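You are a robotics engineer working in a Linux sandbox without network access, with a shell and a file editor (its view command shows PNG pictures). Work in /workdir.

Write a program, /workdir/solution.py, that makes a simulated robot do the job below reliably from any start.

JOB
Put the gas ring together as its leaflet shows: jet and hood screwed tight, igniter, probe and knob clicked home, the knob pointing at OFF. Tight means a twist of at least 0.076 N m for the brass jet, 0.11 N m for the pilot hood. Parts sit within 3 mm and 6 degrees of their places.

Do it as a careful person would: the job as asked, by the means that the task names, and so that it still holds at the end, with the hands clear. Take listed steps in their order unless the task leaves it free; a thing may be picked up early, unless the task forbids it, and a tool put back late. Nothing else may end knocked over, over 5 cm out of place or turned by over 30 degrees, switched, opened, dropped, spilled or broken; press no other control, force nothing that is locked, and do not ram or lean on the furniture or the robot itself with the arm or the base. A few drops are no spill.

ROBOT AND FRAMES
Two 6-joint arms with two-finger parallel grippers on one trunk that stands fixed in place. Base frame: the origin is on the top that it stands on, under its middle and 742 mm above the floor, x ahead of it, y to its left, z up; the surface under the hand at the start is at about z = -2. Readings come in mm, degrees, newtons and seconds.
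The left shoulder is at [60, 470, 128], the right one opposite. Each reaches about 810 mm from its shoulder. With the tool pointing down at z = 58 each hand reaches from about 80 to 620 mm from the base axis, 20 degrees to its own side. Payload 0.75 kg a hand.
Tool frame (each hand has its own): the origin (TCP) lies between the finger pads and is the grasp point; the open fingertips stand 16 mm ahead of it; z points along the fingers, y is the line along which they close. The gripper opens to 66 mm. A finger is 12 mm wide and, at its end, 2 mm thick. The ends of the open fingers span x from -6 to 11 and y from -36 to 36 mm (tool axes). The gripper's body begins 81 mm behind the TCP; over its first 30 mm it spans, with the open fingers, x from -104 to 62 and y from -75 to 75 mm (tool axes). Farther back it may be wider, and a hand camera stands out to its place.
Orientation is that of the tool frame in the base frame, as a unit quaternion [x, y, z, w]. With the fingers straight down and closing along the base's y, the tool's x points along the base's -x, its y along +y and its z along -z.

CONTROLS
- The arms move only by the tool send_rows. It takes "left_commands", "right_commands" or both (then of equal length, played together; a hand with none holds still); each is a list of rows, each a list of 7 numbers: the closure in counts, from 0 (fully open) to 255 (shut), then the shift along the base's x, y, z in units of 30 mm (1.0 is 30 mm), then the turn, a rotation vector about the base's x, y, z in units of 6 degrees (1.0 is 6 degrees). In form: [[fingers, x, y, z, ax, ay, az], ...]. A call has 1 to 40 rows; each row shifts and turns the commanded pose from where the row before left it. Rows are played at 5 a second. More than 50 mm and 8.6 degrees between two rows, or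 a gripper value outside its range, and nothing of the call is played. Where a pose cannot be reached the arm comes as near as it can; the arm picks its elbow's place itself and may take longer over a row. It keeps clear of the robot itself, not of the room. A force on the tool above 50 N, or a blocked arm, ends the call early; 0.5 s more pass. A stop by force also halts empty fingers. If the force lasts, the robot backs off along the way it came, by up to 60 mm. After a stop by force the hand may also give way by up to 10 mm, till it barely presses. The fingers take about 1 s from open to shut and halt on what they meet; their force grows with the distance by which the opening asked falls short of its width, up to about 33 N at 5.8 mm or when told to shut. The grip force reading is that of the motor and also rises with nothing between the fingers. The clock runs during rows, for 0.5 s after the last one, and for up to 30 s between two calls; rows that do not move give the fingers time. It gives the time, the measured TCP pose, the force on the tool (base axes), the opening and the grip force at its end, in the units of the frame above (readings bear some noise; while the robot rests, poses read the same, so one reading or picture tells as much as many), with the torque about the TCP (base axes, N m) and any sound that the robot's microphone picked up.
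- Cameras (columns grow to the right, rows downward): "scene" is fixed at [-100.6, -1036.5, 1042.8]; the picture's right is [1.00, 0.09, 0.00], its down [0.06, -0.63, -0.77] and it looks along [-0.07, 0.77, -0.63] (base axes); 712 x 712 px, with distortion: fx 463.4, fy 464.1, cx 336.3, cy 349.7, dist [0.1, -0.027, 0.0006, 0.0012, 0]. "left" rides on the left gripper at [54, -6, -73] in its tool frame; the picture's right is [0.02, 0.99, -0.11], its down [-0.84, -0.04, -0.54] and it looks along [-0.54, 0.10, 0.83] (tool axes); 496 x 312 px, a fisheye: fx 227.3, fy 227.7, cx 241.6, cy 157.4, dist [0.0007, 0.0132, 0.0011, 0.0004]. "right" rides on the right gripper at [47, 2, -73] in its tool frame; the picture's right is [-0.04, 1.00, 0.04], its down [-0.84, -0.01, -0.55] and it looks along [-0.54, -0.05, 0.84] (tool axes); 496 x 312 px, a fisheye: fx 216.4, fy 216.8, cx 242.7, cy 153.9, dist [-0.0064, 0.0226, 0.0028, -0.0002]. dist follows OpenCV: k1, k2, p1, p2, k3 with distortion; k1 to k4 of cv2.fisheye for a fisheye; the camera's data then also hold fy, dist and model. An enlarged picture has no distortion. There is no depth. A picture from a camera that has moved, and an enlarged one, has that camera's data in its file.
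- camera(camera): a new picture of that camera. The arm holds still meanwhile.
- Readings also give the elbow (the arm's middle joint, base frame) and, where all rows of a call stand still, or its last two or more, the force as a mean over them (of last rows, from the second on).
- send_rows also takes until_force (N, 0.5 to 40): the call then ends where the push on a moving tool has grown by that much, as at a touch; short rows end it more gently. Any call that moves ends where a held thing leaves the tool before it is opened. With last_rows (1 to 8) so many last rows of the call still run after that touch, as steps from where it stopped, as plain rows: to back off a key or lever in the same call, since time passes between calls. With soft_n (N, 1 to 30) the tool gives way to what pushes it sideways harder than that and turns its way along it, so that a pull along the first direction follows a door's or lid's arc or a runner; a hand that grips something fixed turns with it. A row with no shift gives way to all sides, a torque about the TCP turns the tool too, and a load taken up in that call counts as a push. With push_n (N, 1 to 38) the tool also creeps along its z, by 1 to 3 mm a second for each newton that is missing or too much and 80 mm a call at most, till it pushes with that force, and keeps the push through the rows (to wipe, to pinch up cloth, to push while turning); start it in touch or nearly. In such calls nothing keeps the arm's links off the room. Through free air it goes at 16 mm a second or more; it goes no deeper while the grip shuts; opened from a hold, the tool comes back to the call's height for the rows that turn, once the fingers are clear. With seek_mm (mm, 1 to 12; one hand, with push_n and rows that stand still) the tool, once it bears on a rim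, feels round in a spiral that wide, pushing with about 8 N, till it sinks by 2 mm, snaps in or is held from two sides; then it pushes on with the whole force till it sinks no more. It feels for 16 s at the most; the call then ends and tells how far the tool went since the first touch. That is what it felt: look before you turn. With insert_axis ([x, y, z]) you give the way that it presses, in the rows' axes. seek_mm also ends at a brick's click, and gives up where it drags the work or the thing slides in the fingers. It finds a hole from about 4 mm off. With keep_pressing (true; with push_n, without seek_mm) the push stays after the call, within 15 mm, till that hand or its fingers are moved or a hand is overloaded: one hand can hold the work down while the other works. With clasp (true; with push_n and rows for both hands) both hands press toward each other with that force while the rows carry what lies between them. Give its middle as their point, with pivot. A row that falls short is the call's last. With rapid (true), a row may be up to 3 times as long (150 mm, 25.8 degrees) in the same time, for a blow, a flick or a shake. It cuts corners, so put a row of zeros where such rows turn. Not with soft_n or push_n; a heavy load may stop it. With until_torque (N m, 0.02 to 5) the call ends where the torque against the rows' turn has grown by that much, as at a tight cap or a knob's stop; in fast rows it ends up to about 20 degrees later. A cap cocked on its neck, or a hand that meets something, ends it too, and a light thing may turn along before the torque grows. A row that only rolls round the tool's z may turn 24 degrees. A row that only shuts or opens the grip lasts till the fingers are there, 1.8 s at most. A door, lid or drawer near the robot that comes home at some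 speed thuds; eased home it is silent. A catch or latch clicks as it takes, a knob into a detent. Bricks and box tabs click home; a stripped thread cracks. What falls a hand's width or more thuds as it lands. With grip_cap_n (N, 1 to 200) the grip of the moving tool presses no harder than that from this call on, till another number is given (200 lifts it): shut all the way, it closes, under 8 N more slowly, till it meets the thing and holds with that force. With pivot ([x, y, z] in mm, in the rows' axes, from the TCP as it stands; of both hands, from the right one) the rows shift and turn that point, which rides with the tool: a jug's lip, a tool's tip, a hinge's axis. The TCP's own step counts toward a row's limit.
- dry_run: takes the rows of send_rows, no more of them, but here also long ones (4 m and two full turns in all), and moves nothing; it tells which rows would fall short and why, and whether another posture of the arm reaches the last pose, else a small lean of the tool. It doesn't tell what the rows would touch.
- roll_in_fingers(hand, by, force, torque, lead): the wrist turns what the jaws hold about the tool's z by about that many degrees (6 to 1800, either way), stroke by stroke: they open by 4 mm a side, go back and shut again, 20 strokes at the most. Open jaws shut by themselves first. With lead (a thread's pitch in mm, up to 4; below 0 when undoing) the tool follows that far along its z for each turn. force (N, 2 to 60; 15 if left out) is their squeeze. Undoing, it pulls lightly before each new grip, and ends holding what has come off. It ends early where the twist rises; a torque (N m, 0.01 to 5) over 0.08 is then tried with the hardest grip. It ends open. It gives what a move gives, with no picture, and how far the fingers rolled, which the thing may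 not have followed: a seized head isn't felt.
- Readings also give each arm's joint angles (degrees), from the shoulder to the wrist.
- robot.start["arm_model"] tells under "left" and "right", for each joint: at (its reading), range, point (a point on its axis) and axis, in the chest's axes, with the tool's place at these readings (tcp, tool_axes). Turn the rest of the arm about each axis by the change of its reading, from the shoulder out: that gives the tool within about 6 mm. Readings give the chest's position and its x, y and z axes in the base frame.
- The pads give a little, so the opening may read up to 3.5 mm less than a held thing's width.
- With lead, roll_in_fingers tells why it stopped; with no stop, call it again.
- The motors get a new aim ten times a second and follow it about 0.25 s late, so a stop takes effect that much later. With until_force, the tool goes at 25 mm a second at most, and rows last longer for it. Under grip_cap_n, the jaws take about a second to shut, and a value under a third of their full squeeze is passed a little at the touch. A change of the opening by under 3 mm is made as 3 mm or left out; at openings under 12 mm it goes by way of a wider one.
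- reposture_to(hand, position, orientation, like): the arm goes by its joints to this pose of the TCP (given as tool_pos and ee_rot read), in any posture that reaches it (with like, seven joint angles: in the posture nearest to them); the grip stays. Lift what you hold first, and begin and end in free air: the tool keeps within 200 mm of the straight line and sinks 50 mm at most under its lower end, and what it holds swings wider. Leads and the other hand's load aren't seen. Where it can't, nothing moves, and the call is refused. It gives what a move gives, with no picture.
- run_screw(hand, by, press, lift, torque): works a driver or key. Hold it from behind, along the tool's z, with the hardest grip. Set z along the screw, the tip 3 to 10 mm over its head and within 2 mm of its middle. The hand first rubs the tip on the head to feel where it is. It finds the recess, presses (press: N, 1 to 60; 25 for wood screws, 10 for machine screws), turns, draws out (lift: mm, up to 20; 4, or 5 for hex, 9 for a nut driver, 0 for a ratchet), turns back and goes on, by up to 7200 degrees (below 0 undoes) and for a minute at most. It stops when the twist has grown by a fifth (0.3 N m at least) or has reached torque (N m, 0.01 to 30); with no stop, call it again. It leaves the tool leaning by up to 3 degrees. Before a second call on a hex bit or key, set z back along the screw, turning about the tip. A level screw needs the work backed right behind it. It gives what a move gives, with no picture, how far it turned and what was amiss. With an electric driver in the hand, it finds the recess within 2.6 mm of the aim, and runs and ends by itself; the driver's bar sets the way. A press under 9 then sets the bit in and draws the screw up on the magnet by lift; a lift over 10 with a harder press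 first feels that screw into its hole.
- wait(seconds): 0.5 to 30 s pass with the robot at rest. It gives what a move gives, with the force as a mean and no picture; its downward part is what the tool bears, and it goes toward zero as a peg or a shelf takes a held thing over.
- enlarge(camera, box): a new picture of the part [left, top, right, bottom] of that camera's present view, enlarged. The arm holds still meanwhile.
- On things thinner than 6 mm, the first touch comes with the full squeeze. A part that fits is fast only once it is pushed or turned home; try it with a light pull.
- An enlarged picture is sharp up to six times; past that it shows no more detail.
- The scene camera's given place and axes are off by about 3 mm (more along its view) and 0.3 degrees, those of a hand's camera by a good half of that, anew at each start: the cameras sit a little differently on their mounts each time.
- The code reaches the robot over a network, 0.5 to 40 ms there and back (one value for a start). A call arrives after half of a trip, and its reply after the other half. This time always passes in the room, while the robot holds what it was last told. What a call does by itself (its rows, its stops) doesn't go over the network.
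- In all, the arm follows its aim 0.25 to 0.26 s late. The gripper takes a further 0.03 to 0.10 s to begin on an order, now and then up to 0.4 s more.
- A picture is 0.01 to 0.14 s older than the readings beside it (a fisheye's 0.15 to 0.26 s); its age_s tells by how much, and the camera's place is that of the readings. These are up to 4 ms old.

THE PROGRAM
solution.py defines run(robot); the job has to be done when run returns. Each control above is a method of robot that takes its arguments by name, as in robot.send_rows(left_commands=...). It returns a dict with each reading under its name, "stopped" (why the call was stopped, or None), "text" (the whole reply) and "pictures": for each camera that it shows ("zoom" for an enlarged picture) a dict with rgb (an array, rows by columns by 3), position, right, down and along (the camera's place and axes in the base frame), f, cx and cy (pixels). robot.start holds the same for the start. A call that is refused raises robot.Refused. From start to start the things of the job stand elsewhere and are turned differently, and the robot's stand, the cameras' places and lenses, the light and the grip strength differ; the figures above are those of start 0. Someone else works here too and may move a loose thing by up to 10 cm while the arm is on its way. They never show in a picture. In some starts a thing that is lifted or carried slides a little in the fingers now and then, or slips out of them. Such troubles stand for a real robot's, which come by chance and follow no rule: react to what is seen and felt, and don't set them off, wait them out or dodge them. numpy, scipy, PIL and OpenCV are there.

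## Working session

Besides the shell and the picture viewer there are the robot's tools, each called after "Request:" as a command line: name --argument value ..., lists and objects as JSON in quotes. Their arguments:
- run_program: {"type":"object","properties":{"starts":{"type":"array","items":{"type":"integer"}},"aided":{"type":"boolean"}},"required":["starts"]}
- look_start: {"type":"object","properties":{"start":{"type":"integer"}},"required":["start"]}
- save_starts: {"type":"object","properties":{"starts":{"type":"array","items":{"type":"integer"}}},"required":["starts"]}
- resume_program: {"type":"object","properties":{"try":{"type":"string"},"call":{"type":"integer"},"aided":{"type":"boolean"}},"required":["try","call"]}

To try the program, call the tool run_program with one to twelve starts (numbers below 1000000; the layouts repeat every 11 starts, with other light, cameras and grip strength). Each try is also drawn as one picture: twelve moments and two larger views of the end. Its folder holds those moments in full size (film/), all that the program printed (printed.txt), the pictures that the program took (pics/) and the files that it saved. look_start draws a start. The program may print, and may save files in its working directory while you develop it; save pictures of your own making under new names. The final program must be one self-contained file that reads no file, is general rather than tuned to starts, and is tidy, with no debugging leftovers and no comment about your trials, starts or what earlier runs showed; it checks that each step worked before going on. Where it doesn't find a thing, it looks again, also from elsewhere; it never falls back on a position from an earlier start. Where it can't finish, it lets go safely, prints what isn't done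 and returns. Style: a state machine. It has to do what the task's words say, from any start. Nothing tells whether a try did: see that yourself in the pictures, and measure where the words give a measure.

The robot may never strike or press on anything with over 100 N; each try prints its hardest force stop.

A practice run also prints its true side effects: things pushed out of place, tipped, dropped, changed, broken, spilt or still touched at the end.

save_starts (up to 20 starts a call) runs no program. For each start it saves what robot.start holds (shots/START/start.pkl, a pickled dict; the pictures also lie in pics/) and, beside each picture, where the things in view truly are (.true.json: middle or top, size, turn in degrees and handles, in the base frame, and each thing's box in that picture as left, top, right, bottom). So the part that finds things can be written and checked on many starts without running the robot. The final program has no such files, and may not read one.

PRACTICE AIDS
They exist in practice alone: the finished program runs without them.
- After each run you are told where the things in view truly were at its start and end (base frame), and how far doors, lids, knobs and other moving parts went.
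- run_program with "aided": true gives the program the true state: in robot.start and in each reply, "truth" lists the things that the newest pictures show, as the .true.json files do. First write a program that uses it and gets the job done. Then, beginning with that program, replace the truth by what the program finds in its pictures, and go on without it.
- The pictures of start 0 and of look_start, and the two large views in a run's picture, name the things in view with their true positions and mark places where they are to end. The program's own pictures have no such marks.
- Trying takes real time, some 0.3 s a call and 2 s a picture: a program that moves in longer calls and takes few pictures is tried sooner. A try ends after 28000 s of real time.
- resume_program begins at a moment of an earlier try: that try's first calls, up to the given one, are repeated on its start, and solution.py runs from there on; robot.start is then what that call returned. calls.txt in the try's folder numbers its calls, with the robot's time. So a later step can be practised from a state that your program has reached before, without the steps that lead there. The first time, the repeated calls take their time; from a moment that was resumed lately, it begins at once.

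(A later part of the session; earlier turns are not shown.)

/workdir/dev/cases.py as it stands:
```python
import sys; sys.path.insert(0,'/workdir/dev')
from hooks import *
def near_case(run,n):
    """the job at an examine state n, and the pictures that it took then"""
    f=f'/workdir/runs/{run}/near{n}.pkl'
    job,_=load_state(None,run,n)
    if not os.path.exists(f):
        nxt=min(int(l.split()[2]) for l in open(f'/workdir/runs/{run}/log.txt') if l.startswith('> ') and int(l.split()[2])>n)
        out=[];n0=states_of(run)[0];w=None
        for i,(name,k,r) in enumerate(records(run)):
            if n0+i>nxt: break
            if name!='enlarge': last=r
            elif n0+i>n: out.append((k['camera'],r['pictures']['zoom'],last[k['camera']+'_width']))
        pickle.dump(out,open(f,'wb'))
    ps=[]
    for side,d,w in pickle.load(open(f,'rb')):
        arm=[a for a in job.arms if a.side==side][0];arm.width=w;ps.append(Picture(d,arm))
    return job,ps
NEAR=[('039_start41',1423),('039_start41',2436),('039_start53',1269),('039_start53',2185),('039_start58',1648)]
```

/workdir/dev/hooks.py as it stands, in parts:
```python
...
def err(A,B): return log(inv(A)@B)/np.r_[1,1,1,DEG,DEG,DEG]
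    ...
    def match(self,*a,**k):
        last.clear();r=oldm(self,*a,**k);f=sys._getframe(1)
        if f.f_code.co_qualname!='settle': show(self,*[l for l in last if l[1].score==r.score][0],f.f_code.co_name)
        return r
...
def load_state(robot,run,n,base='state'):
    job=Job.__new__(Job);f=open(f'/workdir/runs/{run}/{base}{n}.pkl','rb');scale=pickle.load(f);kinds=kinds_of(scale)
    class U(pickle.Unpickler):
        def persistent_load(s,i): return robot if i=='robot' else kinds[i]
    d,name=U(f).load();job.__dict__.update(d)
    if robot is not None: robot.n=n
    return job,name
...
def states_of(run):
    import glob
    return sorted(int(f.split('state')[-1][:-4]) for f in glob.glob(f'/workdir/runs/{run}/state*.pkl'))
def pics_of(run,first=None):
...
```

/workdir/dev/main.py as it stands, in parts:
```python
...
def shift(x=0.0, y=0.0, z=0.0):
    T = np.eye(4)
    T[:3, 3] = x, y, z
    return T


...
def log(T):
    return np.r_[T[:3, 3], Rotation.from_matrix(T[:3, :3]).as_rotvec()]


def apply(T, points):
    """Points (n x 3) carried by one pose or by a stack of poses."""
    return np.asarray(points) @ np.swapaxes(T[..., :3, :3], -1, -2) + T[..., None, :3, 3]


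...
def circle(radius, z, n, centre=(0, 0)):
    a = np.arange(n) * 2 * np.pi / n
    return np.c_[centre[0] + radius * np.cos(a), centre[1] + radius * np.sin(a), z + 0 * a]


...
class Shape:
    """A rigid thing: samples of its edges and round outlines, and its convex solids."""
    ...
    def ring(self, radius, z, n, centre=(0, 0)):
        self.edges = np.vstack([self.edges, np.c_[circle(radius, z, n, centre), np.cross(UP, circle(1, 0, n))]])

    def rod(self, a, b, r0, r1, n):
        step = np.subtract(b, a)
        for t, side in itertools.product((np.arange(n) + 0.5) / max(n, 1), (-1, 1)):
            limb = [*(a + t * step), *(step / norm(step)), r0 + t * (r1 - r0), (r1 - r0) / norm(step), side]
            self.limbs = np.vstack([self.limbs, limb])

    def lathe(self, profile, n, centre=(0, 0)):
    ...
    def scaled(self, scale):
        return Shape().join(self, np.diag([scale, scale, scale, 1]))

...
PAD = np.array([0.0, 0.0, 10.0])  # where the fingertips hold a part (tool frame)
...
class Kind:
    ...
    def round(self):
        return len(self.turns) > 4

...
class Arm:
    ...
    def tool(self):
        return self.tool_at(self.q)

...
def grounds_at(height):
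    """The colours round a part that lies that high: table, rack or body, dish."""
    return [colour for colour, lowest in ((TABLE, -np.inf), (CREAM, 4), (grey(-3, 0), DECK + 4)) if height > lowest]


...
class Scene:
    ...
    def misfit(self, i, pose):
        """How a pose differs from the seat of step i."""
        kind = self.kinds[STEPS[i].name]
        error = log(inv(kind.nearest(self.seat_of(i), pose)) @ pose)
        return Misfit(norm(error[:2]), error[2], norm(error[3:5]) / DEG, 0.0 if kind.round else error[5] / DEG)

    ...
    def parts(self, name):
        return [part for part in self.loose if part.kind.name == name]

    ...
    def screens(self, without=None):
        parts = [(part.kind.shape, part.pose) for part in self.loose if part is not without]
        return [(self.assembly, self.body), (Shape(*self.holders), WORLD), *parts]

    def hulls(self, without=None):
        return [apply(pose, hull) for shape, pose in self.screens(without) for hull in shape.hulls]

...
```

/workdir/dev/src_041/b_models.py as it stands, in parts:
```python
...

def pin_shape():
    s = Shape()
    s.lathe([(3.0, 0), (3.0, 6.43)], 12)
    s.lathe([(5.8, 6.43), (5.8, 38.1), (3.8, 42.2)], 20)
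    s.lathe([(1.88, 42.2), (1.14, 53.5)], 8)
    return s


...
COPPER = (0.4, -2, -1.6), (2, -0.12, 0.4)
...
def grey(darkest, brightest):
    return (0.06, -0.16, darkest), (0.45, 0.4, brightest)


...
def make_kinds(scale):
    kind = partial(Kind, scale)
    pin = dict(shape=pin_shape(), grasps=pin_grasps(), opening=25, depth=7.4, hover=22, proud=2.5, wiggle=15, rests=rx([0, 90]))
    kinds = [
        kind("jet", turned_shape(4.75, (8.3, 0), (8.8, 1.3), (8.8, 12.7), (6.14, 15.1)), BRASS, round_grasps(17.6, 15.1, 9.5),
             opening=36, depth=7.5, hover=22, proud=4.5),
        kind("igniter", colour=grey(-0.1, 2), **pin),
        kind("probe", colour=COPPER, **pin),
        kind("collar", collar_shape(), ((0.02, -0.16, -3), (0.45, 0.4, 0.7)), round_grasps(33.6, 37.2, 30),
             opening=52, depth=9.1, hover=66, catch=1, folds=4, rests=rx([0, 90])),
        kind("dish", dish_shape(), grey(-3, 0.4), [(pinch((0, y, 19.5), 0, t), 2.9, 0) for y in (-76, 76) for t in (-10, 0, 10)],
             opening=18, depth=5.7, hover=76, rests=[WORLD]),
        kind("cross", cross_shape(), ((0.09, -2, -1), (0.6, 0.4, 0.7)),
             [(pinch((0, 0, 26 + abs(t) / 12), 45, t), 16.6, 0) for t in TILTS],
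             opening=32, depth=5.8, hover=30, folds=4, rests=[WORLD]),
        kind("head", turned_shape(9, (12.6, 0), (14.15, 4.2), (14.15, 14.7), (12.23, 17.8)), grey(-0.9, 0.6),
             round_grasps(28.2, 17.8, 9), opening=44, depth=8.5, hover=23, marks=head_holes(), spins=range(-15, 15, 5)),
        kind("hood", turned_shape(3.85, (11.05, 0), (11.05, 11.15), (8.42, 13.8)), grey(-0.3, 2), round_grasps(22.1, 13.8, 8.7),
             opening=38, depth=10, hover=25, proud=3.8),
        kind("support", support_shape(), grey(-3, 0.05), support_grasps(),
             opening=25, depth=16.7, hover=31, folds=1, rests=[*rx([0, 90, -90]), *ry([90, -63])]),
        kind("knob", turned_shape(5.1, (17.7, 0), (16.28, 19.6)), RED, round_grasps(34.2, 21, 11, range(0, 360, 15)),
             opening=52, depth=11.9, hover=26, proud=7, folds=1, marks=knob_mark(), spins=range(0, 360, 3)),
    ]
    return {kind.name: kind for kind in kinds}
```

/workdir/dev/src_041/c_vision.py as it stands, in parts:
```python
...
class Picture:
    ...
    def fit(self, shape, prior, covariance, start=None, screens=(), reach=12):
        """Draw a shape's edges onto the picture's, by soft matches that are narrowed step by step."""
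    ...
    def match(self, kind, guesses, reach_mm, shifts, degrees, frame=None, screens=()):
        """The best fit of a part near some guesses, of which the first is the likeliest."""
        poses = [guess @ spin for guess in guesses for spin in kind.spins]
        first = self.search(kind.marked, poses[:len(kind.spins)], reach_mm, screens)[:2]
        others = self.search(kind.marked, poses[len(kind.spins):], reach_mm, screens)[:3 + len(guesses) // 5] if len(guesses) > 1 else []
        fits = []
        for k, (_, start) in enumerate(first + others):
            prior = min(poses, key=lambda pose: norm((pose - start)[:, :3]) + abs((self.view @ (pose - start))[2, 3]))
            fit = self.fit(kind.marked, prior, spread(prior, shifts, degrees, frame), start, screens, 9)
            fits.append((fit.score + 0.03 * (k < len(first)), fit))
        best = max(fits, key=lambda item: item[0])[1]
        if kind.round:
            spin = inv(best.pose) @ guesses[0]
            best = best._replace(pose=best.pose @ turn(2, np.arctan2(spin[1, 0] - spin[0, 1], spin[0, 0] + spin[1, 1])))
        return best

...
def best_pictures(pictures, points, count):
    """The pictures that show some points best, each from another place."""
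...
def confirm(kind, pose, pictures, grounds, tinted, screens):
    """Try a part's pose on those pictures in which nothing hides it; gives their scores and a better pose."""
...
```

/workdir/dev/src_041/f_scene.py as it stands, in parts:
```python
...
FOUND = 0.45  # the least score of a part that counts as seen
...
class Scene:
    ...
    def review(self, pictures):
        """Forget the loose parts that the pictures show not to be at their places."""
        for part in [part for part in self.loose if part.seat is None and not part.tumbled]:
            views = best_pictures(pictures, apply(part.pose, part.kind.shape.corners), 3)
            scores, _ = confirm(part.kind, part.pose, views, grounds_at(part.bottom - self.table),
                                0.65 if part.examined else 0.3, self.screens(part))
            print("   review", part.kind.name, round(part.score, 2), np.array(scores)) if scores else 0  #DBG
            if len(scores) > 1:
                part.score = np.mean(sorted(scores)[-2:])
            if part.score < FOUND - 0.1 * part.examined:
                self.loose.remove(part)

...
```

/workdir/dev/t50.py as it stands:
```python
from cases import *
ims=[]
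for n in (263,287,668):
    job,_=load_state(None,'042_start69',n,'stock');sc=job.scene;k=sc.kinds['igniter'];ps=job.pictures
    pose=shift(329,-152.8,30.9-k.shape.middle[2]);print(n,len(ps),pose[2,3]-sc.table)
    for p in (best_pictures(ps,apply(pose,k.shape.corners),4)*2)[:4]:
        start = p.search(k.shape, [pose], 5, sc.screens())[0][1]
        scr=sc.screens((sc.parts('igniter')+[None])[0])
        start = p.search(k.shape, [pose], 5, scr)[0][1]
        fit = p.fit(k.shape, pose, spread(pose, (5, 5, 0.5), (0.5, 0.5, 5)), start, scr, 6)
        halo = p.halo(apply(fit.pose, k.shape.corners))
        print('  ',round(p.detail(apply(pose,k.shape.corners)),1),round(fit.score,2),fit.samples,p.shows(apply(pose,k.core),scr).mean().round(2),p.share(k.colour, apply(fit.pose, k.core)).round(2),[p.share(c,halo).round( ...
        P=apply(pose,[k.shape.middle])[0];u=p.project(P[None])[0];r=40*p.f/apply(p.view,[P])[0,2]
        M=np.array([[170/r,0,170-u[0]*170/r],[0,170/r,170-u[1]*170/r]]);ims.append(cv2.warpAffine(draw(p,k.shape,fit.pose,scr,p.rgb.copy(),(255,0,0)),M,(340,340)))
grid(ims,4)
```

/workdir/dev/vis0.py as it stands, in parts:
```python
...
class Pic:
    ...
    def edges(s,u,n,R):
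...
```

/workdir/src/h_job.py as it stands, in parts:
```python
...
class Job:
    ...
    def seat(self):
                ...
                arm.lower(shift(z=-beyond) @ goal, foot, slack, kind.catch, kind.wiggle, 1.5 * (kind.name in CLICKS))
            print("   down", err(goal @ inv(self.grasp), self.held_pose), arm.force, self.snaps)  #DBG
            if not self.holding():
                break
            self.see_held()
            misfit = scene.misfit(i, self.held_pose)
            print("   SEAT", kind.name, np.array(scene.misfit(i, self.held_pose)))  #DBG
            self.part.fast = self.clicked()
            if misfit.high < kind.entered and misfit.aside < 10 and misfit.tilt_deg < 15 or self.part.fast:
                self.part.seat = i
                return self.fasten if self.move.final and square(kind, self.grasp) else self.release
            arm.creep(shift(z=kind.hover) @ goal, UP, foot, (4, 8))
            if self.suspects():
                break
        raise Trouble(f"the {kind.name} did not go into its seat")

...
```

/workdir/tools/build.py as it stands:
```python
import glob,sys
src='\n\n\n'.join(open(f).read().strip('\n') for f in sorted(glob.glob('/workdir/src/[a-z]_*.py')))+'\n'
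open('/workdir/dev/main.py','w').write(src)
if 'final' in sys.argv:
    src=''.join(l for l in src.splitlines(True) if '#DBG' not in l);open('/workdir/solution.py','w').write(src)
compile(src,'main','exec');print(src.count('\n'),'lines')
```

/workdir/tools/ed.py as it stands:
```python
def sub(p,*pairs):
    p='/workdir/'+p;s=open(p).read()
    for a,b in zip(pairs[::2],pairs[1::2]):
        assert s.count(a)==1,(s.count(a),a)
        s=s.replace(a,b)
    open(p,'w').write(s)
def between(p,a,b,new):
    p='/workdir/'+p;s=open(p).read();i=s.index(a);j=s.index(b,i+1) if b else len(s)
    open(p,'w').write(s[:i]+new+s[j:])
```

```bash
cd /workdir; python3 - <<'E'
import sys;sys.path.insert(0,'tools')
from ed import *
sub('src/c_vision.py','''        """The best fit of a part near some guesses, of which the first is the likeliest."""''','''        """The best fit of a part near some guesses; the first of them, and poses that show many edges, are favoured."""''',
'fits.append((fit.score + 0.03 * (k < len(first)), fit))','fits.append((fit.score + 0.03 * (k < len(first)) + 0.2 * np.log1p(fit.samples), fit))')
sub('src/h_job.py','if misfit.high < kind.entered and misfit.aside < 10 and misfit.tilt_deg < 15 or self.part.fast:','if -5 < misfit.high < kind.entered and misfit.aside < 10 and misfit.tilt_deg < 15 or self.part.fast:')
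E
python3 tools/build.py; ls runs/042_start*/stock*.pkl | tr '\n' ' '; cd dev; cat > t63.py <<'E'
from hooks import *
import glob
def bare():
    s = Shape()
    s.lathe([(3.0, 0), (3.0, 6.43)], 12)
    s.lathe([(5.8, 6.43), (5.8, 38.1)], 24)
    s.rod((0,0,38.1),(0,0,42.2),5.8,3.8,1)
    s.hulls.append(np.vstack([circle(5.8,38.1,20),circle(3.8,42.2,20)]))
    s.ring(3.8,42.2,8)
    s.lathe([(1.88, 42.2), (1.14, 53.5)], 8)
    return s
for run in ['042_start%d'%i for i in range(64,74)]:
    ns=sorted(int(f.split('stock')[-1][:-4]) for f in glob.glob(f'/workdir/runs/{run}/stock*.pkl'))
    n=ns[min(1,len(ns)-1)] if run[-2:]!='69' else 668
    job,_=load_state(None,run,n,'stock');ps=job.pictures
    later=[load_state(None,run,m)[0] for m in states_of(run) if m>=ns[1]][:40]
    for name in('igniter','probe'):
        J=next((j for j in later if j.scene.parts(name)),None)
        if J is None: print(run,name,'none');continue
        sc=J.scene;part=sc.parts(name)[0];k=part.kind;old=k.shape;r=[]
        for sh in(old,bare().scaled(sc.scale)):
            k.shape=sh;r.append(np.array(confirm(k,part.pose,best_pictures(ps,apply(part.pose,sh.corners),3),grounds_at(8),.3,sc.screens(part))[0]))
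        k.shape=old;print(run,n,name,*r,flush=True)
E
timeout 500 python3 t63.py
```

```text
2394 lines
runs/042_start64/stock159.pkl runs/042_start64/stock99.pkl runs/042_start65/stock159.pkl runs/042_start65/stock99.pkl runs/042_start66/stock156.pkl runs/042_start66/stock99.pkl runs/042_start67/stock144.pkl runs/042_start67/stock1648.pkl runs/042_start67/stock696.pkl runs/042_start67/stock781.pkl runs/042_start67/stock85.pkl runs/042_start68/stock110.pkl runs/042_start68/stock168.pkl runs/042_start69/stock1020.pkl runs/042_start69/stock104.pkl runs/042_start69/stock1129.pkl runs/042_start69/stock165.pkl runs/042_start69/stock263.pkl runs/042_start69/stock287.pkl runs/042_start69/stock620.pkl runs/042_start69/stock668.pkl runs/042_start69/stock691.pkl runs/042_start69/stock738.pkl runs/042_start69/stock762.pkl runs/042_start69/stock785.pkl runs/042_start69/stock808.pkl runs/042_start69/stock905.pkl runs/042_start69/stock929.pkl runs/042_start69/stock952.pkl runs/042_start69/stock975.pkl runs/042_start69/stock998.pkl runs/042_start70/stock105.pkl runs/042_start70/stock1346.pkl runs/042_start70/stock163.pkl runs/042_start70/stock283.pkl runs/042_start70/stock307.pkl runs/042_start71/stock160.pkl runs/042_start71/stock99.pkl runs/042_start72/stock110.pkl runs/042_start72/stock167.pkl runs/042_start73/stock155.pkl runs/042_start73/stock1590.pkl runs/042_start73/stock1613.pkl runs/042_start73/stock1636.pkl runs/042_start73/stock1807.pkl runs/042_start73/stock1942.pkl runs/042_start73/stock2036.pkl runs/042_start73/stock97.pkl 042_start64 159 igniter [0.56 0.65 0.59] [0.57 0.67 0.61]
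042_start64 159 probe [0.69 0.68 0.64] [0.66 0.65 0.63]
042_start65 159 igniter [0.63 0.67 0.63] [0.65 0.67 0.63]
042_start65 159 probe [0.55 0.72 0.7 ] [0.53 0.68 0.68]
042_start66 156 igniter [0.68 0.67 0.62] [0.68 0.68 0.62]
042_start66 156 probe [0.68 0.7  0.71] [0.66 0.68 0.69]
042_start67 144 igniter [0.61 0.68 0.7 ] [0.66 0.69 0.7 ]
042_start67 144 probe [0.7  0.71 0.68] [0.67 0.68 0.68]
042_start68 168 igniter [0.63 0.62 0.64] [0.66 0.63 0.65]
042_start68 168 probe [0.64 0.73 0.71] [0.6 0.7 0.7]
042_start69 668 igniter [0.39 0.45] [0.42 0.45]
042_start69 668 probe [0.71 0.67 0.71] [0.69 0.63 0.7 ]
042_start70 163 igniter [0.67 0.64 0.52] [0.66 0.66 0.48]
042_start70 163 probe [0.72 0.57 0.67] [0.71 0.56 0.65]
042_start71 160 igniter [0.61 0.63 0.56] [0.61 0.64 0.55]
042_start71 160 probe [0.72 0.69 0.66] [0.69 0.68 0.64]
042_start72 167 igniter [0.59 0.62 0.63] [0.61 0.63 0.65]
042_start72 167 probe [0.76 0.7  0.7 ] [0.74 0.68 0.67]
042_start73 155 igniter [0.57 0.54 0.63] [0.59 0.56 0.64]
042_start73 155 probe [0.73 0.72] [0.71 0.7 ]
```

```bash
cd /workdir; grep -nE 'igniter|^> (survey|search|examine|take_stock)| part 0' runs/042_start69/log.txt | cut -c1-130 | sed -n 1,110p; cd dev; timeout 300 python3 t50.py
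```

```text
2:> survey 0 0.0 0
7:> take_stock 165 168.7 183
16:   found igniter 0.6 [ 329.11 -152.43   30.78] [0. 0. 1.] False
23:> examine 165 168.7 856
24:> survey 165 168.7 856
25:> take_stock 263 258.9 937
34:   review igniter 0.6 [0.35 0.54 0.51]
42:> examine 263 258.9 1027
51:   review igniter 0.53 [0.32 0.57]
59:> take_stock 287 306.3 1058
75:   found igniter 0.47 [ 328.31 -152.97   31.11] [-0.01  0.01  1.  ] False
76:> examine 287 306.3 1111
92:   review igniter 0.47 [0.31 0.55]
93:> examine 309 352.8 1140
109:> examine 332 373.4 1159
113:#1   part 0.73 1.0 [-1.15 -0.68  1.15 -0.42  0.98  0.  ]
114:#2   part 0.71 1.0 [ 0.08 -0.04  0.71 -0.29  0.36  0.  ]
134:#7   part 0.63 1.0 [-0.1   0.19  0.73  0.78 -0.75 -0.  ]
135:#8   part 0.67 1.0 [ 0.23 -0.1  -0.04 -0.16 -0.26 -0.  ]
137:   at part 0.5 [ 0.08 -0.88 -0.47 -0.12  0.03 -0.17] [ 1.3 -0.3  3.2]
146:#10   part 0.77 1.0 [-0.24 -0.15  0.18 -0.81  0.69  0.  ]
147:#11   part 0.66 1.0 [ 0.1  -0.08 -0.52 -0.32 -0.08  0.  ]
161:#13   part 0.75 0.93 [-0.27 -0.18  0.17  0.36  0.14 -0.  ]
162:#14   part 0.74 0.93 [-0.21  0.08 -0.62 -0.18  0.98 -0.  ]
164:   at part 0.4 [-0.98  0.66 -0.36 -0.19 -0.52 -0.01] [-0.2  1.3  2.7]
175:#17   part 0.67 1.0 [-0.29 -0.21 -0.8   0.3  -0.26  0.  ]
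178:> survey 517 559.5 1323
179:> take_stock 620 621.2 1386
194:   found igniter 0.55 [ 328.73 -153.12   31.06] [-0. -0.  1.] False
195:> examine 620 621.2 1416
210:   review igniter 0.55 [0.54 0.5  0.56]
211:> examine 644 666.7 1444
226:   review igniter 0.55 [0.43 0.45]
227:> take_stock 668 692.1 1469
242:   found igniter 0.53 [608.79 -20.05   8.39] [0.   1.   0.02] True
243:> examine 668 692.1 1618
244:   settled igniter 0.19 [601.28 -10.24  25.28] [-0.09  0.95  0.3 ] 18.6
245:> take_stock 691 740.6 1652
260:   found igniter 0.46 [555.82 294.29  29.6 ] [0.01 0.02 1.  ] True
261:> examine 691 740.6 1917
276:> examine 713 788.5 1946
277:   settled igniter 0.36 [555.35 290.19  24.9 ] [-0.09 -0.39  0.92] 3.7
278:> take_stock 738 816.7 1975
293:   found igniter 0.43 [637.6  149.23  29.96] [0. 0. 1.] True
294:> examine 738 816.7 2456
295:   settled igniter 0.27 [628.96 145.71  19.22] [0.23 0.18 0.96] -2.7
296:> take_stock 762 873.4 2503
311:   found igniter 0.42 [197.49 295.08  41.17] [-0.  1.  0.] True
312:> examine 762 873.4 2913
313:   settled igniter 0.31 [198.11 288.83  12.29] [ 0.01  0.81 -0.59] 0.4
314:> take_stock 785 920.2 2943
329:   found igniter 0.38 [550.37 106.89  29.98] [-0.    0.01  1.  ] True
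330:> examine 785 920.2 3192
331:   settled igniter 0.41 [553.11 108.04  28.64] [0.14 0.16 0.98] 6.4
332:> take_stock 808 971.3 3226
347:   found igniter 0.36 [624.03 218.57  29.43] [0.01 0.01 1.  ] True
348:> examine 808 971.3 3493
349:> examine 808 971.3 3493
350:> survey 808 971.3 3493
351:> take_stock 905 1060.5 3564
366:   found igniter 0.38 [622.49 217.16  29.77] [-0. -0.  1.] True
367:> examine 905 1060.5 3873
368:   settled igniter 0.21 [621.09 207.84   8.6 ] [0.25 0.96 0.08] 6.1
369:> take_stock 929 1115.8 3907
384:   found igniter 0.36 [659.43  47.78   7.37] [ 0.    1.   -0.01] True
385:> examine 929 1115.8 4224
386:   settled igniter 0.23 [642.37  42.72  26.02] [ 0.25 -0.18  0.95] 4.2
387:> take_stock 952 1162.3 4256
402:   found igniter 0.37 [535.39  10.9   30.11] [-0.   -0.01  1.  ] True
403:> examine 952 1162.3 4587
404:   settled igniter 0.37 [543.03   6.26  22.88] [ 0.24 -0.02  0.97] 0.7
405:> take_stock 975 1210.2 4617
420:   found igniter 0.38 [588.33  28.65   7.17] [-0.    1.   -0.01] True
421:> examine 975 1210.2 4955
422:   settled igniter 0.28 [582.65  40.67   6.06] [-0.01  0.95  0.32] -1.1
423:> take_stock 998 1260.6 4986
438:   found igniter 0.34 [277.69 278.48  54.73] [-0.01 -0.01  1.  ] True
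439:> examine 998 1260.6 5333
440:   settled igniter 0.18 [278.56 286.3   28.23] [-0.23  0.97 -0.11] 26.3
441:> take_stock 1020 1305.9 5364
456:> examine 1020 1305.9 5709
458:> survey 1020 1305.9 5709
459:> take_stock 1129 1400.3 5792
474:   found igniter 0.6 [ 329.15 -152.96   31.22] [ 0. -0.  1.] False
475:> examine 1129 1400.3 5822
477:PLAN igniter 1 cost 3.1 R to 1 True lean 20 [ 329.19 -153.02    3.8 ] [237.71 121.17  35.41]
479:#18   part 0.45 1.0 [-0.02  0.25  0.59  0.23  0.06 -0.  ]
480:#19   part 0.42 0.93 [ 0.04 -0.18  0.53 -0.01 -0.02  0.  ]
482:   at part 0.5 [-0.1  -1.5  -0.53  0.11 -0.12  0.07] [1.1 0.  3.2]
494:   SEAT igniter [0.14 1.93 0.3  0.  ]
504:#26   part 0.58 0.86 [ 0.02  0.01  1.37 -0.06 -0.09  0.  ]
505:   CHECK igniter [0.02 1.37 0.11 0.  ] [] []
509:#27   part 0.71 0.93 [-1.24  1.32  1.66 -0.06  0.16  0.  ]
510:#28   part 0.71 0.93 [-0.07 -0.16  0.49  0.06 -0.03  0.  ]
524:#32   part 0.7 0.79 [ 0.17 -0.38 -0.85 -0.37  0.19 -0.  ]
525:#33   part 0.72 0.79 [ 0.16 -0.15  0.41  0.04 -0.12  0.  ]
549:#40   part 0.67 0.79 [ 0.24 -0.    0.3   0.07 -0.23  0.  ]
554:#41   part 0.72 0.71 [-0.22  0.68  0.96  0.94  0.51 -0.01]
555:#42   part 0.69 0.71 [ 0.06  0.1  -0.2   0.16  0.12  0.06]
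557:   at part 0.5 [-0.56  0.89 -0.5  -0.17  0.07 -0.14] [2.3 1.2 3.7]
574:#48   part 0.77 0.43 [ 0.3  -0.31  0.19  0.2  -0.12  0.05]
579:#49   part 0.78 0.5 [0.88 1.47 0.28 0.13 0.05 0.  ]
580:#50   part 0.78 0.57 [ 0.   -0.06 -0.14  0.01  0.05 -0.  ]
603:#60   part 0.76 0.64 [-0.3  -0.08  0.01  0.08 -0.1  -0.  ]
608:#61   part 0.59 0.57 [-0.17  0.43  1.95  0.28  0.38 -0.03]
609:#62   part 0.59 0.57 [-0.09 -0.17  0.22  0.06  0.23  0.02]
628:#68   part 0.6 0.64 [-0.06 -0.01 -0.32  0.    0.11 -1.44]
633:#69   part 0.77 0.86 [ 0.81  0.29  0.19  0.   -0.18 -0.  ]
634:#70   part 0.73 0.86 [-0.09  0.14  0.07 -0.   -0.08  0.  ]
636:   at part 0.4 [-0.79  0.87 -0.42 -0.05 -0.04 -0.29] [ 2.1 -0.1  3.7]
263 148 8.858906442044887
   1.8 0.37 43 0.79 0.79 [np.float64(0.0), np.float64(0.57)]
   1.5 0.55 82 1.0 1.0 [np.float64(0.0), np.float64(1.0)]
   1.5 0.58 51 1.0 1.0 [np.float64(0.0), np.float64(0.57)]
   1.5 0.54 80 1.0 1.0 [np.float64(0.0), np.float64(0.86)]
287 163 8.858906442044887
   4.2 0.34 71 1.0 1.0 [np.float64(0.0), np.float64(1.0)]
   4.2 0.61 79 1.0 0.71 [np.float64(0.0), np.float64(0.57)]
   4.2 0.45 44 0.0 0.0 [np.float64(0.43), np.float64(0.36)]
   4.2 0.34 71 1.0 1.0 [np.float64(0.0), np.float64(1.0)]
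668 98 8.664185877486666
   4.2 0.41 77 1.0 1.0 [np.float64(0.0), np.float64(1.0)]
   4.2 0.58 50 0.29 0.07 [np.float64(0.43), np.float64(0.29)]
   4.2 0.56 76 1.0 0.5 [np.float64(0.36), np.float64(0.43)]
   4.2 0.41 77 1.0 1.0 [np.float64(0.0), np.float64(1.0)]
```

View /workdir/pics/m.png

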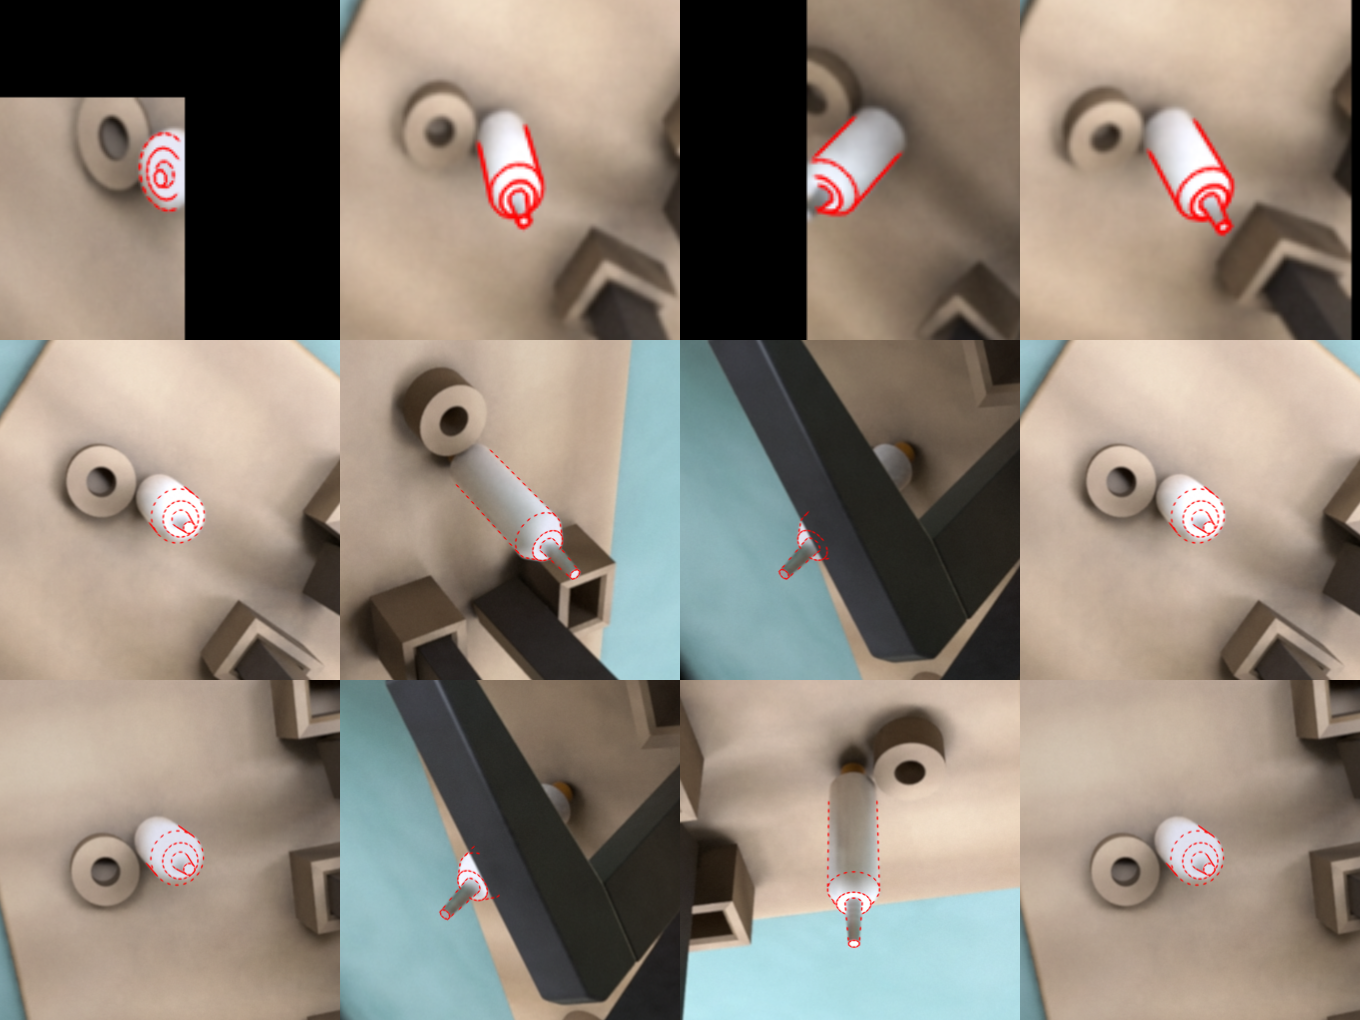

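```bash
cd /workdir; python3 - <<'E'
import re,glob
for f in sorted(glob.glob('runs/0[34]*/log.txt')):
    if f<'runs/035': continue
    name=None;L=open(f).readlines()
    for i,l in enumerate(L):
        w=re.sub(r'#\d+','',l).split()
        if not w: continue
        if w[0]=='PLAN': name=w[1]
        if w[0]=='>': st=w[1]
        if w[0]=='part' and float(w[1])<.5: print(f[5:-8],name,st,l.split()[0],w[1],w[2],re.sub(' +',' ',l[l.index('['):].strip()))
E
cd dev; cat > t64.py <<'E'
from hooks import *
def bare():
    s = Shape()
    s.lathe([(3.0, 0), (3.0, 6.43)], 12)
    s.lathe([(5.8, 6.43), (5.8, 38.1)], 20)
    s.rod((0,0,38.1),(0,0,42.2),5.8,3.8,2)
    s.hulls.append(np.vstack([circle(5.8,38.1,20),circle(3.8,42.2,20)]))
    s.lathe([(1.88, 42.2), (1.14, 53.5)], 8)
    return s
for run in sys.argv[1:]:
  seen=0
  for n,state,job,p in pics_of(run):
    if job.part is None or job.part.kind.name!='igniter':
        if seen: break
        continue
    seen=1;k=job.part.kind;old=k.marked;r=[]
    for sh in(old,bare().scaled(job.scene.scale)):
        k.marked=sh
        if state=='approach': g=job.part.pose;f=p.match(k,[g],20,(20,20,2),(2.5,2.5,6),screens=job.scene.screens(job.part))
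        elif state in('seat','carry') and p.f>600: g=p.tool@inv(job.grasp);f=p.match(k,[g],8,(2,.7,1),(.6,2.5,2),p.tool@shift(*PAD))
        else: continue
        r+=[round(f.score,2),err(g,f.pose)[:5].round(1)]
    k.marked=old
    if r: print(run[-2:],n,state,round(p.f),*r,flush=True)
E
timeout 500 python3 t64.py 042_start69 042_start67 042_start73 042_start72
```

```text
036_start31 collar approach #42 0.13 0.71 [-20.98 14.36 -0.12 -0.11 -0.01 -7.68]
036_start34 igniter check #28 0.48 1.0 [ 0.01 -1.28 1.65 -1.58 -0.21 -0. ]
036_start34 head approach #69 0.04 0.0 [-14.17 -25.57 0.57 0.03 -0.03 -0. ]
036_start34 support approach #222 0.49 0.86 [10.59 -3.09 4.33 0.05 -0.57 -1.38]
036_start39 igniter approach #18 0.44 1.0 [ 0.42 -0.13 1.08 0.19 0.04 -0. ]
037_start27 None finish part 0.49 1.0 [-12.7 -2.37 4.35 -1.34 1.26 2.58]
037_start27 None finish part 0.32 0.43 [ 9.27 -1.62 -2.29 -1.22 0.92 -10.03]
037_start27 None finish part 0.38 0.57 [ -2.73 -12.03 0.26 -0.28 -1.33 10.64]
037_start27 None finish part 0.34 0.36 [ 2.15 -15.48 -1.28 -0.34 -0.79 -10.8 ]
037_start32 None finish part 0.45 0.57 [ 8.47 0.5 1.96 0.9 0.95 -0.54]
037_start32 None finish part 0.45 0.5 [-1.62 0.16 -1.39 0.79 0.15 -0.36]
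037_start32 None finish part 0.45 0.5 [ 0.08 -1.78 0.18 0.23 -0.85 -1.1 ]
037_start32 None finish part 0.47 0.57 [-0.68 -3.31 -2.07 -0.93 0.2 -0.58]
037_start32 None finish part 0.43 0.71 [ 5.48 -4.52 -3.03 -1.49 0.92 0.1 ]
037_start32 None finish part 0.49 0.5 [-0.55 -0.27 2.55 -0.51 0.57 0.35]
037_start33 None finish part 0.16 0.0 [16.16 9.16 0.85 2.61 4.29 -0. ]
037_start33 None finish part 0.16 0.0 [18.12 10.88 0.82 1.67 1.06 0. ]
037_start33 None finish part 0.41 1.0 [ 2.84 3.79 -3.34 -0.01 -1.45 -0.88]
037_start35 None finish part 0.41 0.71 [ 8.12 -6.19 -1.57 2.46 2.92 2.48]
037_start39 None finish part 0.32 0.86 [-0.63 -0.14 -0.12 -1.46 0.22 0.13]
037_start39 None finish part 0.22 0.5 [-3.25 15.83 -0.08 0.54 2.05 0. ]
037_start39 None finish part 0.23 0.93 [-15.5 -1.11 -2.26 1.2 1.05 -0. ]
037_start39 None finish part 0.3 0.36 [ 9.95 -8.56 1.26 -1.79 -1.51 0.47]
038_start40 support check #173 0.47 0.5 [ 0.46 -1.22 1.71 0.38 -0.09 0.66]
038_start42 dish approach #51 0.48 0.36 [ 2.94 4.16 -0.99 0.86 0.28 -0. ]
038_start45 hood approach #101 0.0 0.0 [-0. -0. -0. 0. -0. -0.]
038_start48 head approach #80 0.0 0.0 [ 8.63 12.46 -0.05 -0. 0. -0. ]
039_start40 jet approach #1 0.0 0.0 [ 0. 0. -0. -0. 0. -0.]
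039_start41 head approach #79 0.0 0.0 [ 0. -0. 0. 0. 0. -0.]
039_start53 support approach #2408 0.44 0.64 [ 8.02 -0.82 -1.72 -0.12 -1.93 1.06]
039_start53 support approach #2409 0.44 0.57 [-0.56 -0.02 -1.59 -0.17 -2.73 0.25]
039_start53 support approach #2410 0.45 0.79 [-1.04 0.14 -1.05 1.7 -5.17 -1.34]
039_start53 support approach #2411 0.43 0.57 [ 1. 0.72 -0.67 0.43 -0.08 0.06]
039_start54 igniter check #31 0.49 1.0 [ 0.07 -0.05 1.51 -0.03 -0.54 0. ]
039_start54 head approach #72 0.0 0.0 [ 0. 0. 0. -0. -0. -0.]
039_start55 jet approach #1 0.0 0.0 [0. 0. 0. 0. 0. 0.]
039_start58 support approach #474 0.47 1.0 [-2.08 -0.3 -0.9 -0.08 0.72 -0.11]
040_start2002 dish approach #15 0.12 0.14 [25.7 36.52 -0.19 -0.11 0.08 0. ]
040_start2003 support approach #90 0.49 1.0 [-0.28 -4.51 0.37 -2.94 -0.14 -0.94]
040_start2003 support approach #91 0.38 1.0 [-1.57 -0.52 -0.63 -0.35 0.67 0.08]
040_start2003 support approach #102 0.47 1.0 [10.05 1.06 0.04 -0.5 0.03 -1.73]
040_start2004 collar approach #1 0.01 0.0 [ -5.31 -19.53 -0.4 0.03 -0. 2.22]
040_start2004 support approach #143 0.49 1.0 [-0.16 -0.31 13.28 -0.01 -5.15 0.52]
040_start2005 head approach #38 0.0 0.0 [ 0. -0. -0. 0. 0. -0.]
040_start2006 head approach #29 0.0 0.0 [ 0. 0. 0. -0. 0. -0.]
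040_start2008 support approach #207 0.43 0.93 [ 1.06 -2.63 -0.79 1.4 -0.97 1.08]
040_start2008 support approach #208 0.4 0.93 [ 0.88 -0.1 0.65 0.5 -0.84 1.77]
040_start2010 head approach #29 0.0 0.0 [ 0. 0. 0. -0. 0. 0.]
040_start2010 support approach #76 0.28 0.43 [ 0.41 -0.78 -3.79 4.33 3.81 -2.33]
040_start2011 collar approach #1 0.06 0.36 [-18.25 0.15 -0.15 -0.39 -0.01 -0.56]
042_start67 support approach #203 0.48 0.36 [-3.51 -4.05 0.17 1.81 -0.54 -4.74]
042_start67 support approach #204 0.38 0.29 [ 5.18 -0.03 4.03 1.17 0.76 -1.96]
042_start69 igniter approach #18 0.45 1.0 [-0.02 0.25 0.59 0.23 0.06 -0. ]
042_start69 igniter approach #19 0.42 0.93 [ 0.04 -0.18 0.53 -0.01 -0.02 0. ]
042_start70 support approach #142 0.43 1.0 [ 3.03 -0.42 0.31 0.55 -1.52 -0.62]
042_start70 support approach #143 0.39 1.0 [ 0.71 1.81 0.46 1.41 -0.33 -0.43]
042_start72 hood approach #118 0.24 1.0 [-7.18 -4.46 15.87 8.1 -4.38 -0. ]
042_start73 support check #175 0.31 0.93 [ 0.12 0.02 1.1 -0.49 -0.91 -0.99]
042_start73 support approach #267 0.33 0.21 [ -7.69 -24.56 16.09 -5.8 -1.07 -4.57]
69 1133 approach 607 0.45 [-0.   0.2  0.6  0.2  0.1] 0.5 [-0.   0.2  0.4  0.2  0. ]
69 1136 approach 800 0.41 [ 0.  -0.1  0.8  0.1  0. ] 0.45 [0.  0.2 1.5 0.3 0. ]
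67 376 approach 552 0.69 [-0.7 -0.2  1.7  0.1  0. ] 0.7 [-0.7 -0.3  1.8  0.2  0. ]
67 379 approach 712 0.67 [-1.1 -0.2  2.   0.1 -0. ] 0.67 [-1.1 -0.2  2.4  0.3 -0.1]
67 424 approach 616 0.7 [ 0.4  0.3 -0.2 -0.4  0.3] 0.71 [ 0.4  0.3 -0.1 -0.4  0.2]
67 427 approach 800 0.69 [ 0.4  0.3 -0.  -0.4  0.2] 0.7 [ 0.3  0.3  0.2 -0.4  0.1]
73 387 approach 605 0.65 [-0.9  0.1  1.4 -0.2  0.2] 0.67 [-0.9  0.   1.3 -0.3  0.3]
73 390 approach 792 0.67 [-0.5  0.2  1.8  0.2  0.1] 0.68 [-0.6  0.1  2.   0.3  0.1]
73 434 approach 607 0.66 [ 0.6 -0.5  0.4 -0.9  0.8] 0.72 [ 0.6 -0.5  0.3 -0.9  0.8]
73 437 approach 756 0.66 [ 0.7 -0.5  0.4 -0.9  0.8] 0.68 [ 0.7 -0.5  0.5 -0.9  0.8]
72 360 approach 585 0.65 [-0.2 -0.3  1.7  0.2  0.1] 0.68 [-0.2 -0.3  1.8  0.2  0.1]
72 363 approach 749 0.65 [ 0.  -0.3  1.3  0.1 -0. ] 0.7 [ 0.1 -0.2  1.7  0.2 -0.1]
```

```bash
cd /workdir; python3 - <<'E'
import sys;sys.path.insert(0,'tools')
from ed import *
sub('src/b_models.py','''def pin_shape():
    s = Shape()
    s.lathe([(3.0, 0), (3.0, 6.43)], 12)
    s.lathe([(5.8, 6.43), (5.8, 38.1), (3.8, 42.2)], 20)
    s.lathe([(1.88, 42.2), (1.14, 53.5)], 8)
''','''def pin_shape(white):
    s = Shape()
    s.lathe([(3.0, 0), (3.0, 6.43)], 12)
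    s.lathe([(5.8, 6.43), (5.8, 38.1), (3.8, 42.2)], 20)
    if white:  # the rim of its shoulder is lost in the glare
        s.edges = s.edges[s.edges[:, 2] < 42]
    s.lathe([(1.88, 42.2), (1.14, 53.5)], 8)
''','pin = dict(shape=pin_shape(), grasps','pin = dict(grasps',
'kind("igniter", colour=grey(-0.1, 2), **pin)','kind("igniter", pin_shape(white=True), grey(-0.1, 2), **pin)',
'kind("probe", colour=COPPER, **pin)','kind("probe", pin_shape(white=False), COPPER, **pin)')
sub('src/f_scene.py','if part.score < FOUND - 0.1 * part.examined:','if part.score < FOUND - (0.1 if part.examined else 0.03):')
E
python3 tools/build.py; grep -n -B3 -A22 '#142' runs/042_start70/log.txt | cut -c1-130; python3 tools/f.py 042_start70 142 143 144
```

```text
2396 lines
501-> plan 1315 1346.3 2330
502-PLAN support 14 cost 6.7 R to 11 False lean 11 [ 398.06 -137.72    2.74] [175.8   73.75  27.48]
503-> approach 1315 1346.3 2348
504:#142   part 0.43 1.0 [ 3.03 -0.42  0.31  0.55 -1.52 -0.62]
505-#143   part 0.39 1.0 [ 0.71  1.81  0.46  1.41 -0.33 -0.43]
506-> search 1323 1369.9 2361
507-> take_stock 1346 1389.2 2378
508-   review support 0.66 [0.56]
509-   review support 0.65 [0.63]
510-   review knob 0.76 [0.77 0.79 0.73]
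511-   found support 0.65 [ 417.81 -123.59   46.59] [0.02 0.01 1.  ] False
512-> examine 1346 1389.2 2407
513-> plan 1346 1389.2 2407
514-PLAN support 14 cost 6.9 R to 11 False lean 10 [ 314.2  -128.58    4.14] [175.8   73.75  27.48]
515-> approach 1346 1389.2 2424
516-#144   part 0.74 1.0 [-3.32  3.64 -0.75  2.88 -1.5   0.09]
517-#145   part 0.76 1.0 [ 0.52 -0.48  0.38 -0.26  0.32  0.31]
518-> take 1353 1414.9 2438
519-   at part 0.4 [ 0.39  0.12 -0.38  0.15  0.08 -0.01] [1.  1.7 3. ]
520-#146   held 0.71 8.9 [-0.05  0.22  0.39 -0.16 -0.29  0.18]
521-> lift 1364 1423.0 2451
522-   socket [0.44 0.18] [ 0.8  1.7 -6.9]
523-#147   held 0.73 8.9 [-0.85 -0.13  0.59  0.07 -0.32 -0.2 ]
524-> carry 1382 1437.2 2475
525-#148   held 0.71 8.9 [-0.35 -0.05 -0.26  0.05  0.39 -0.12]
526-> seat 1387 1450.7 2493
```

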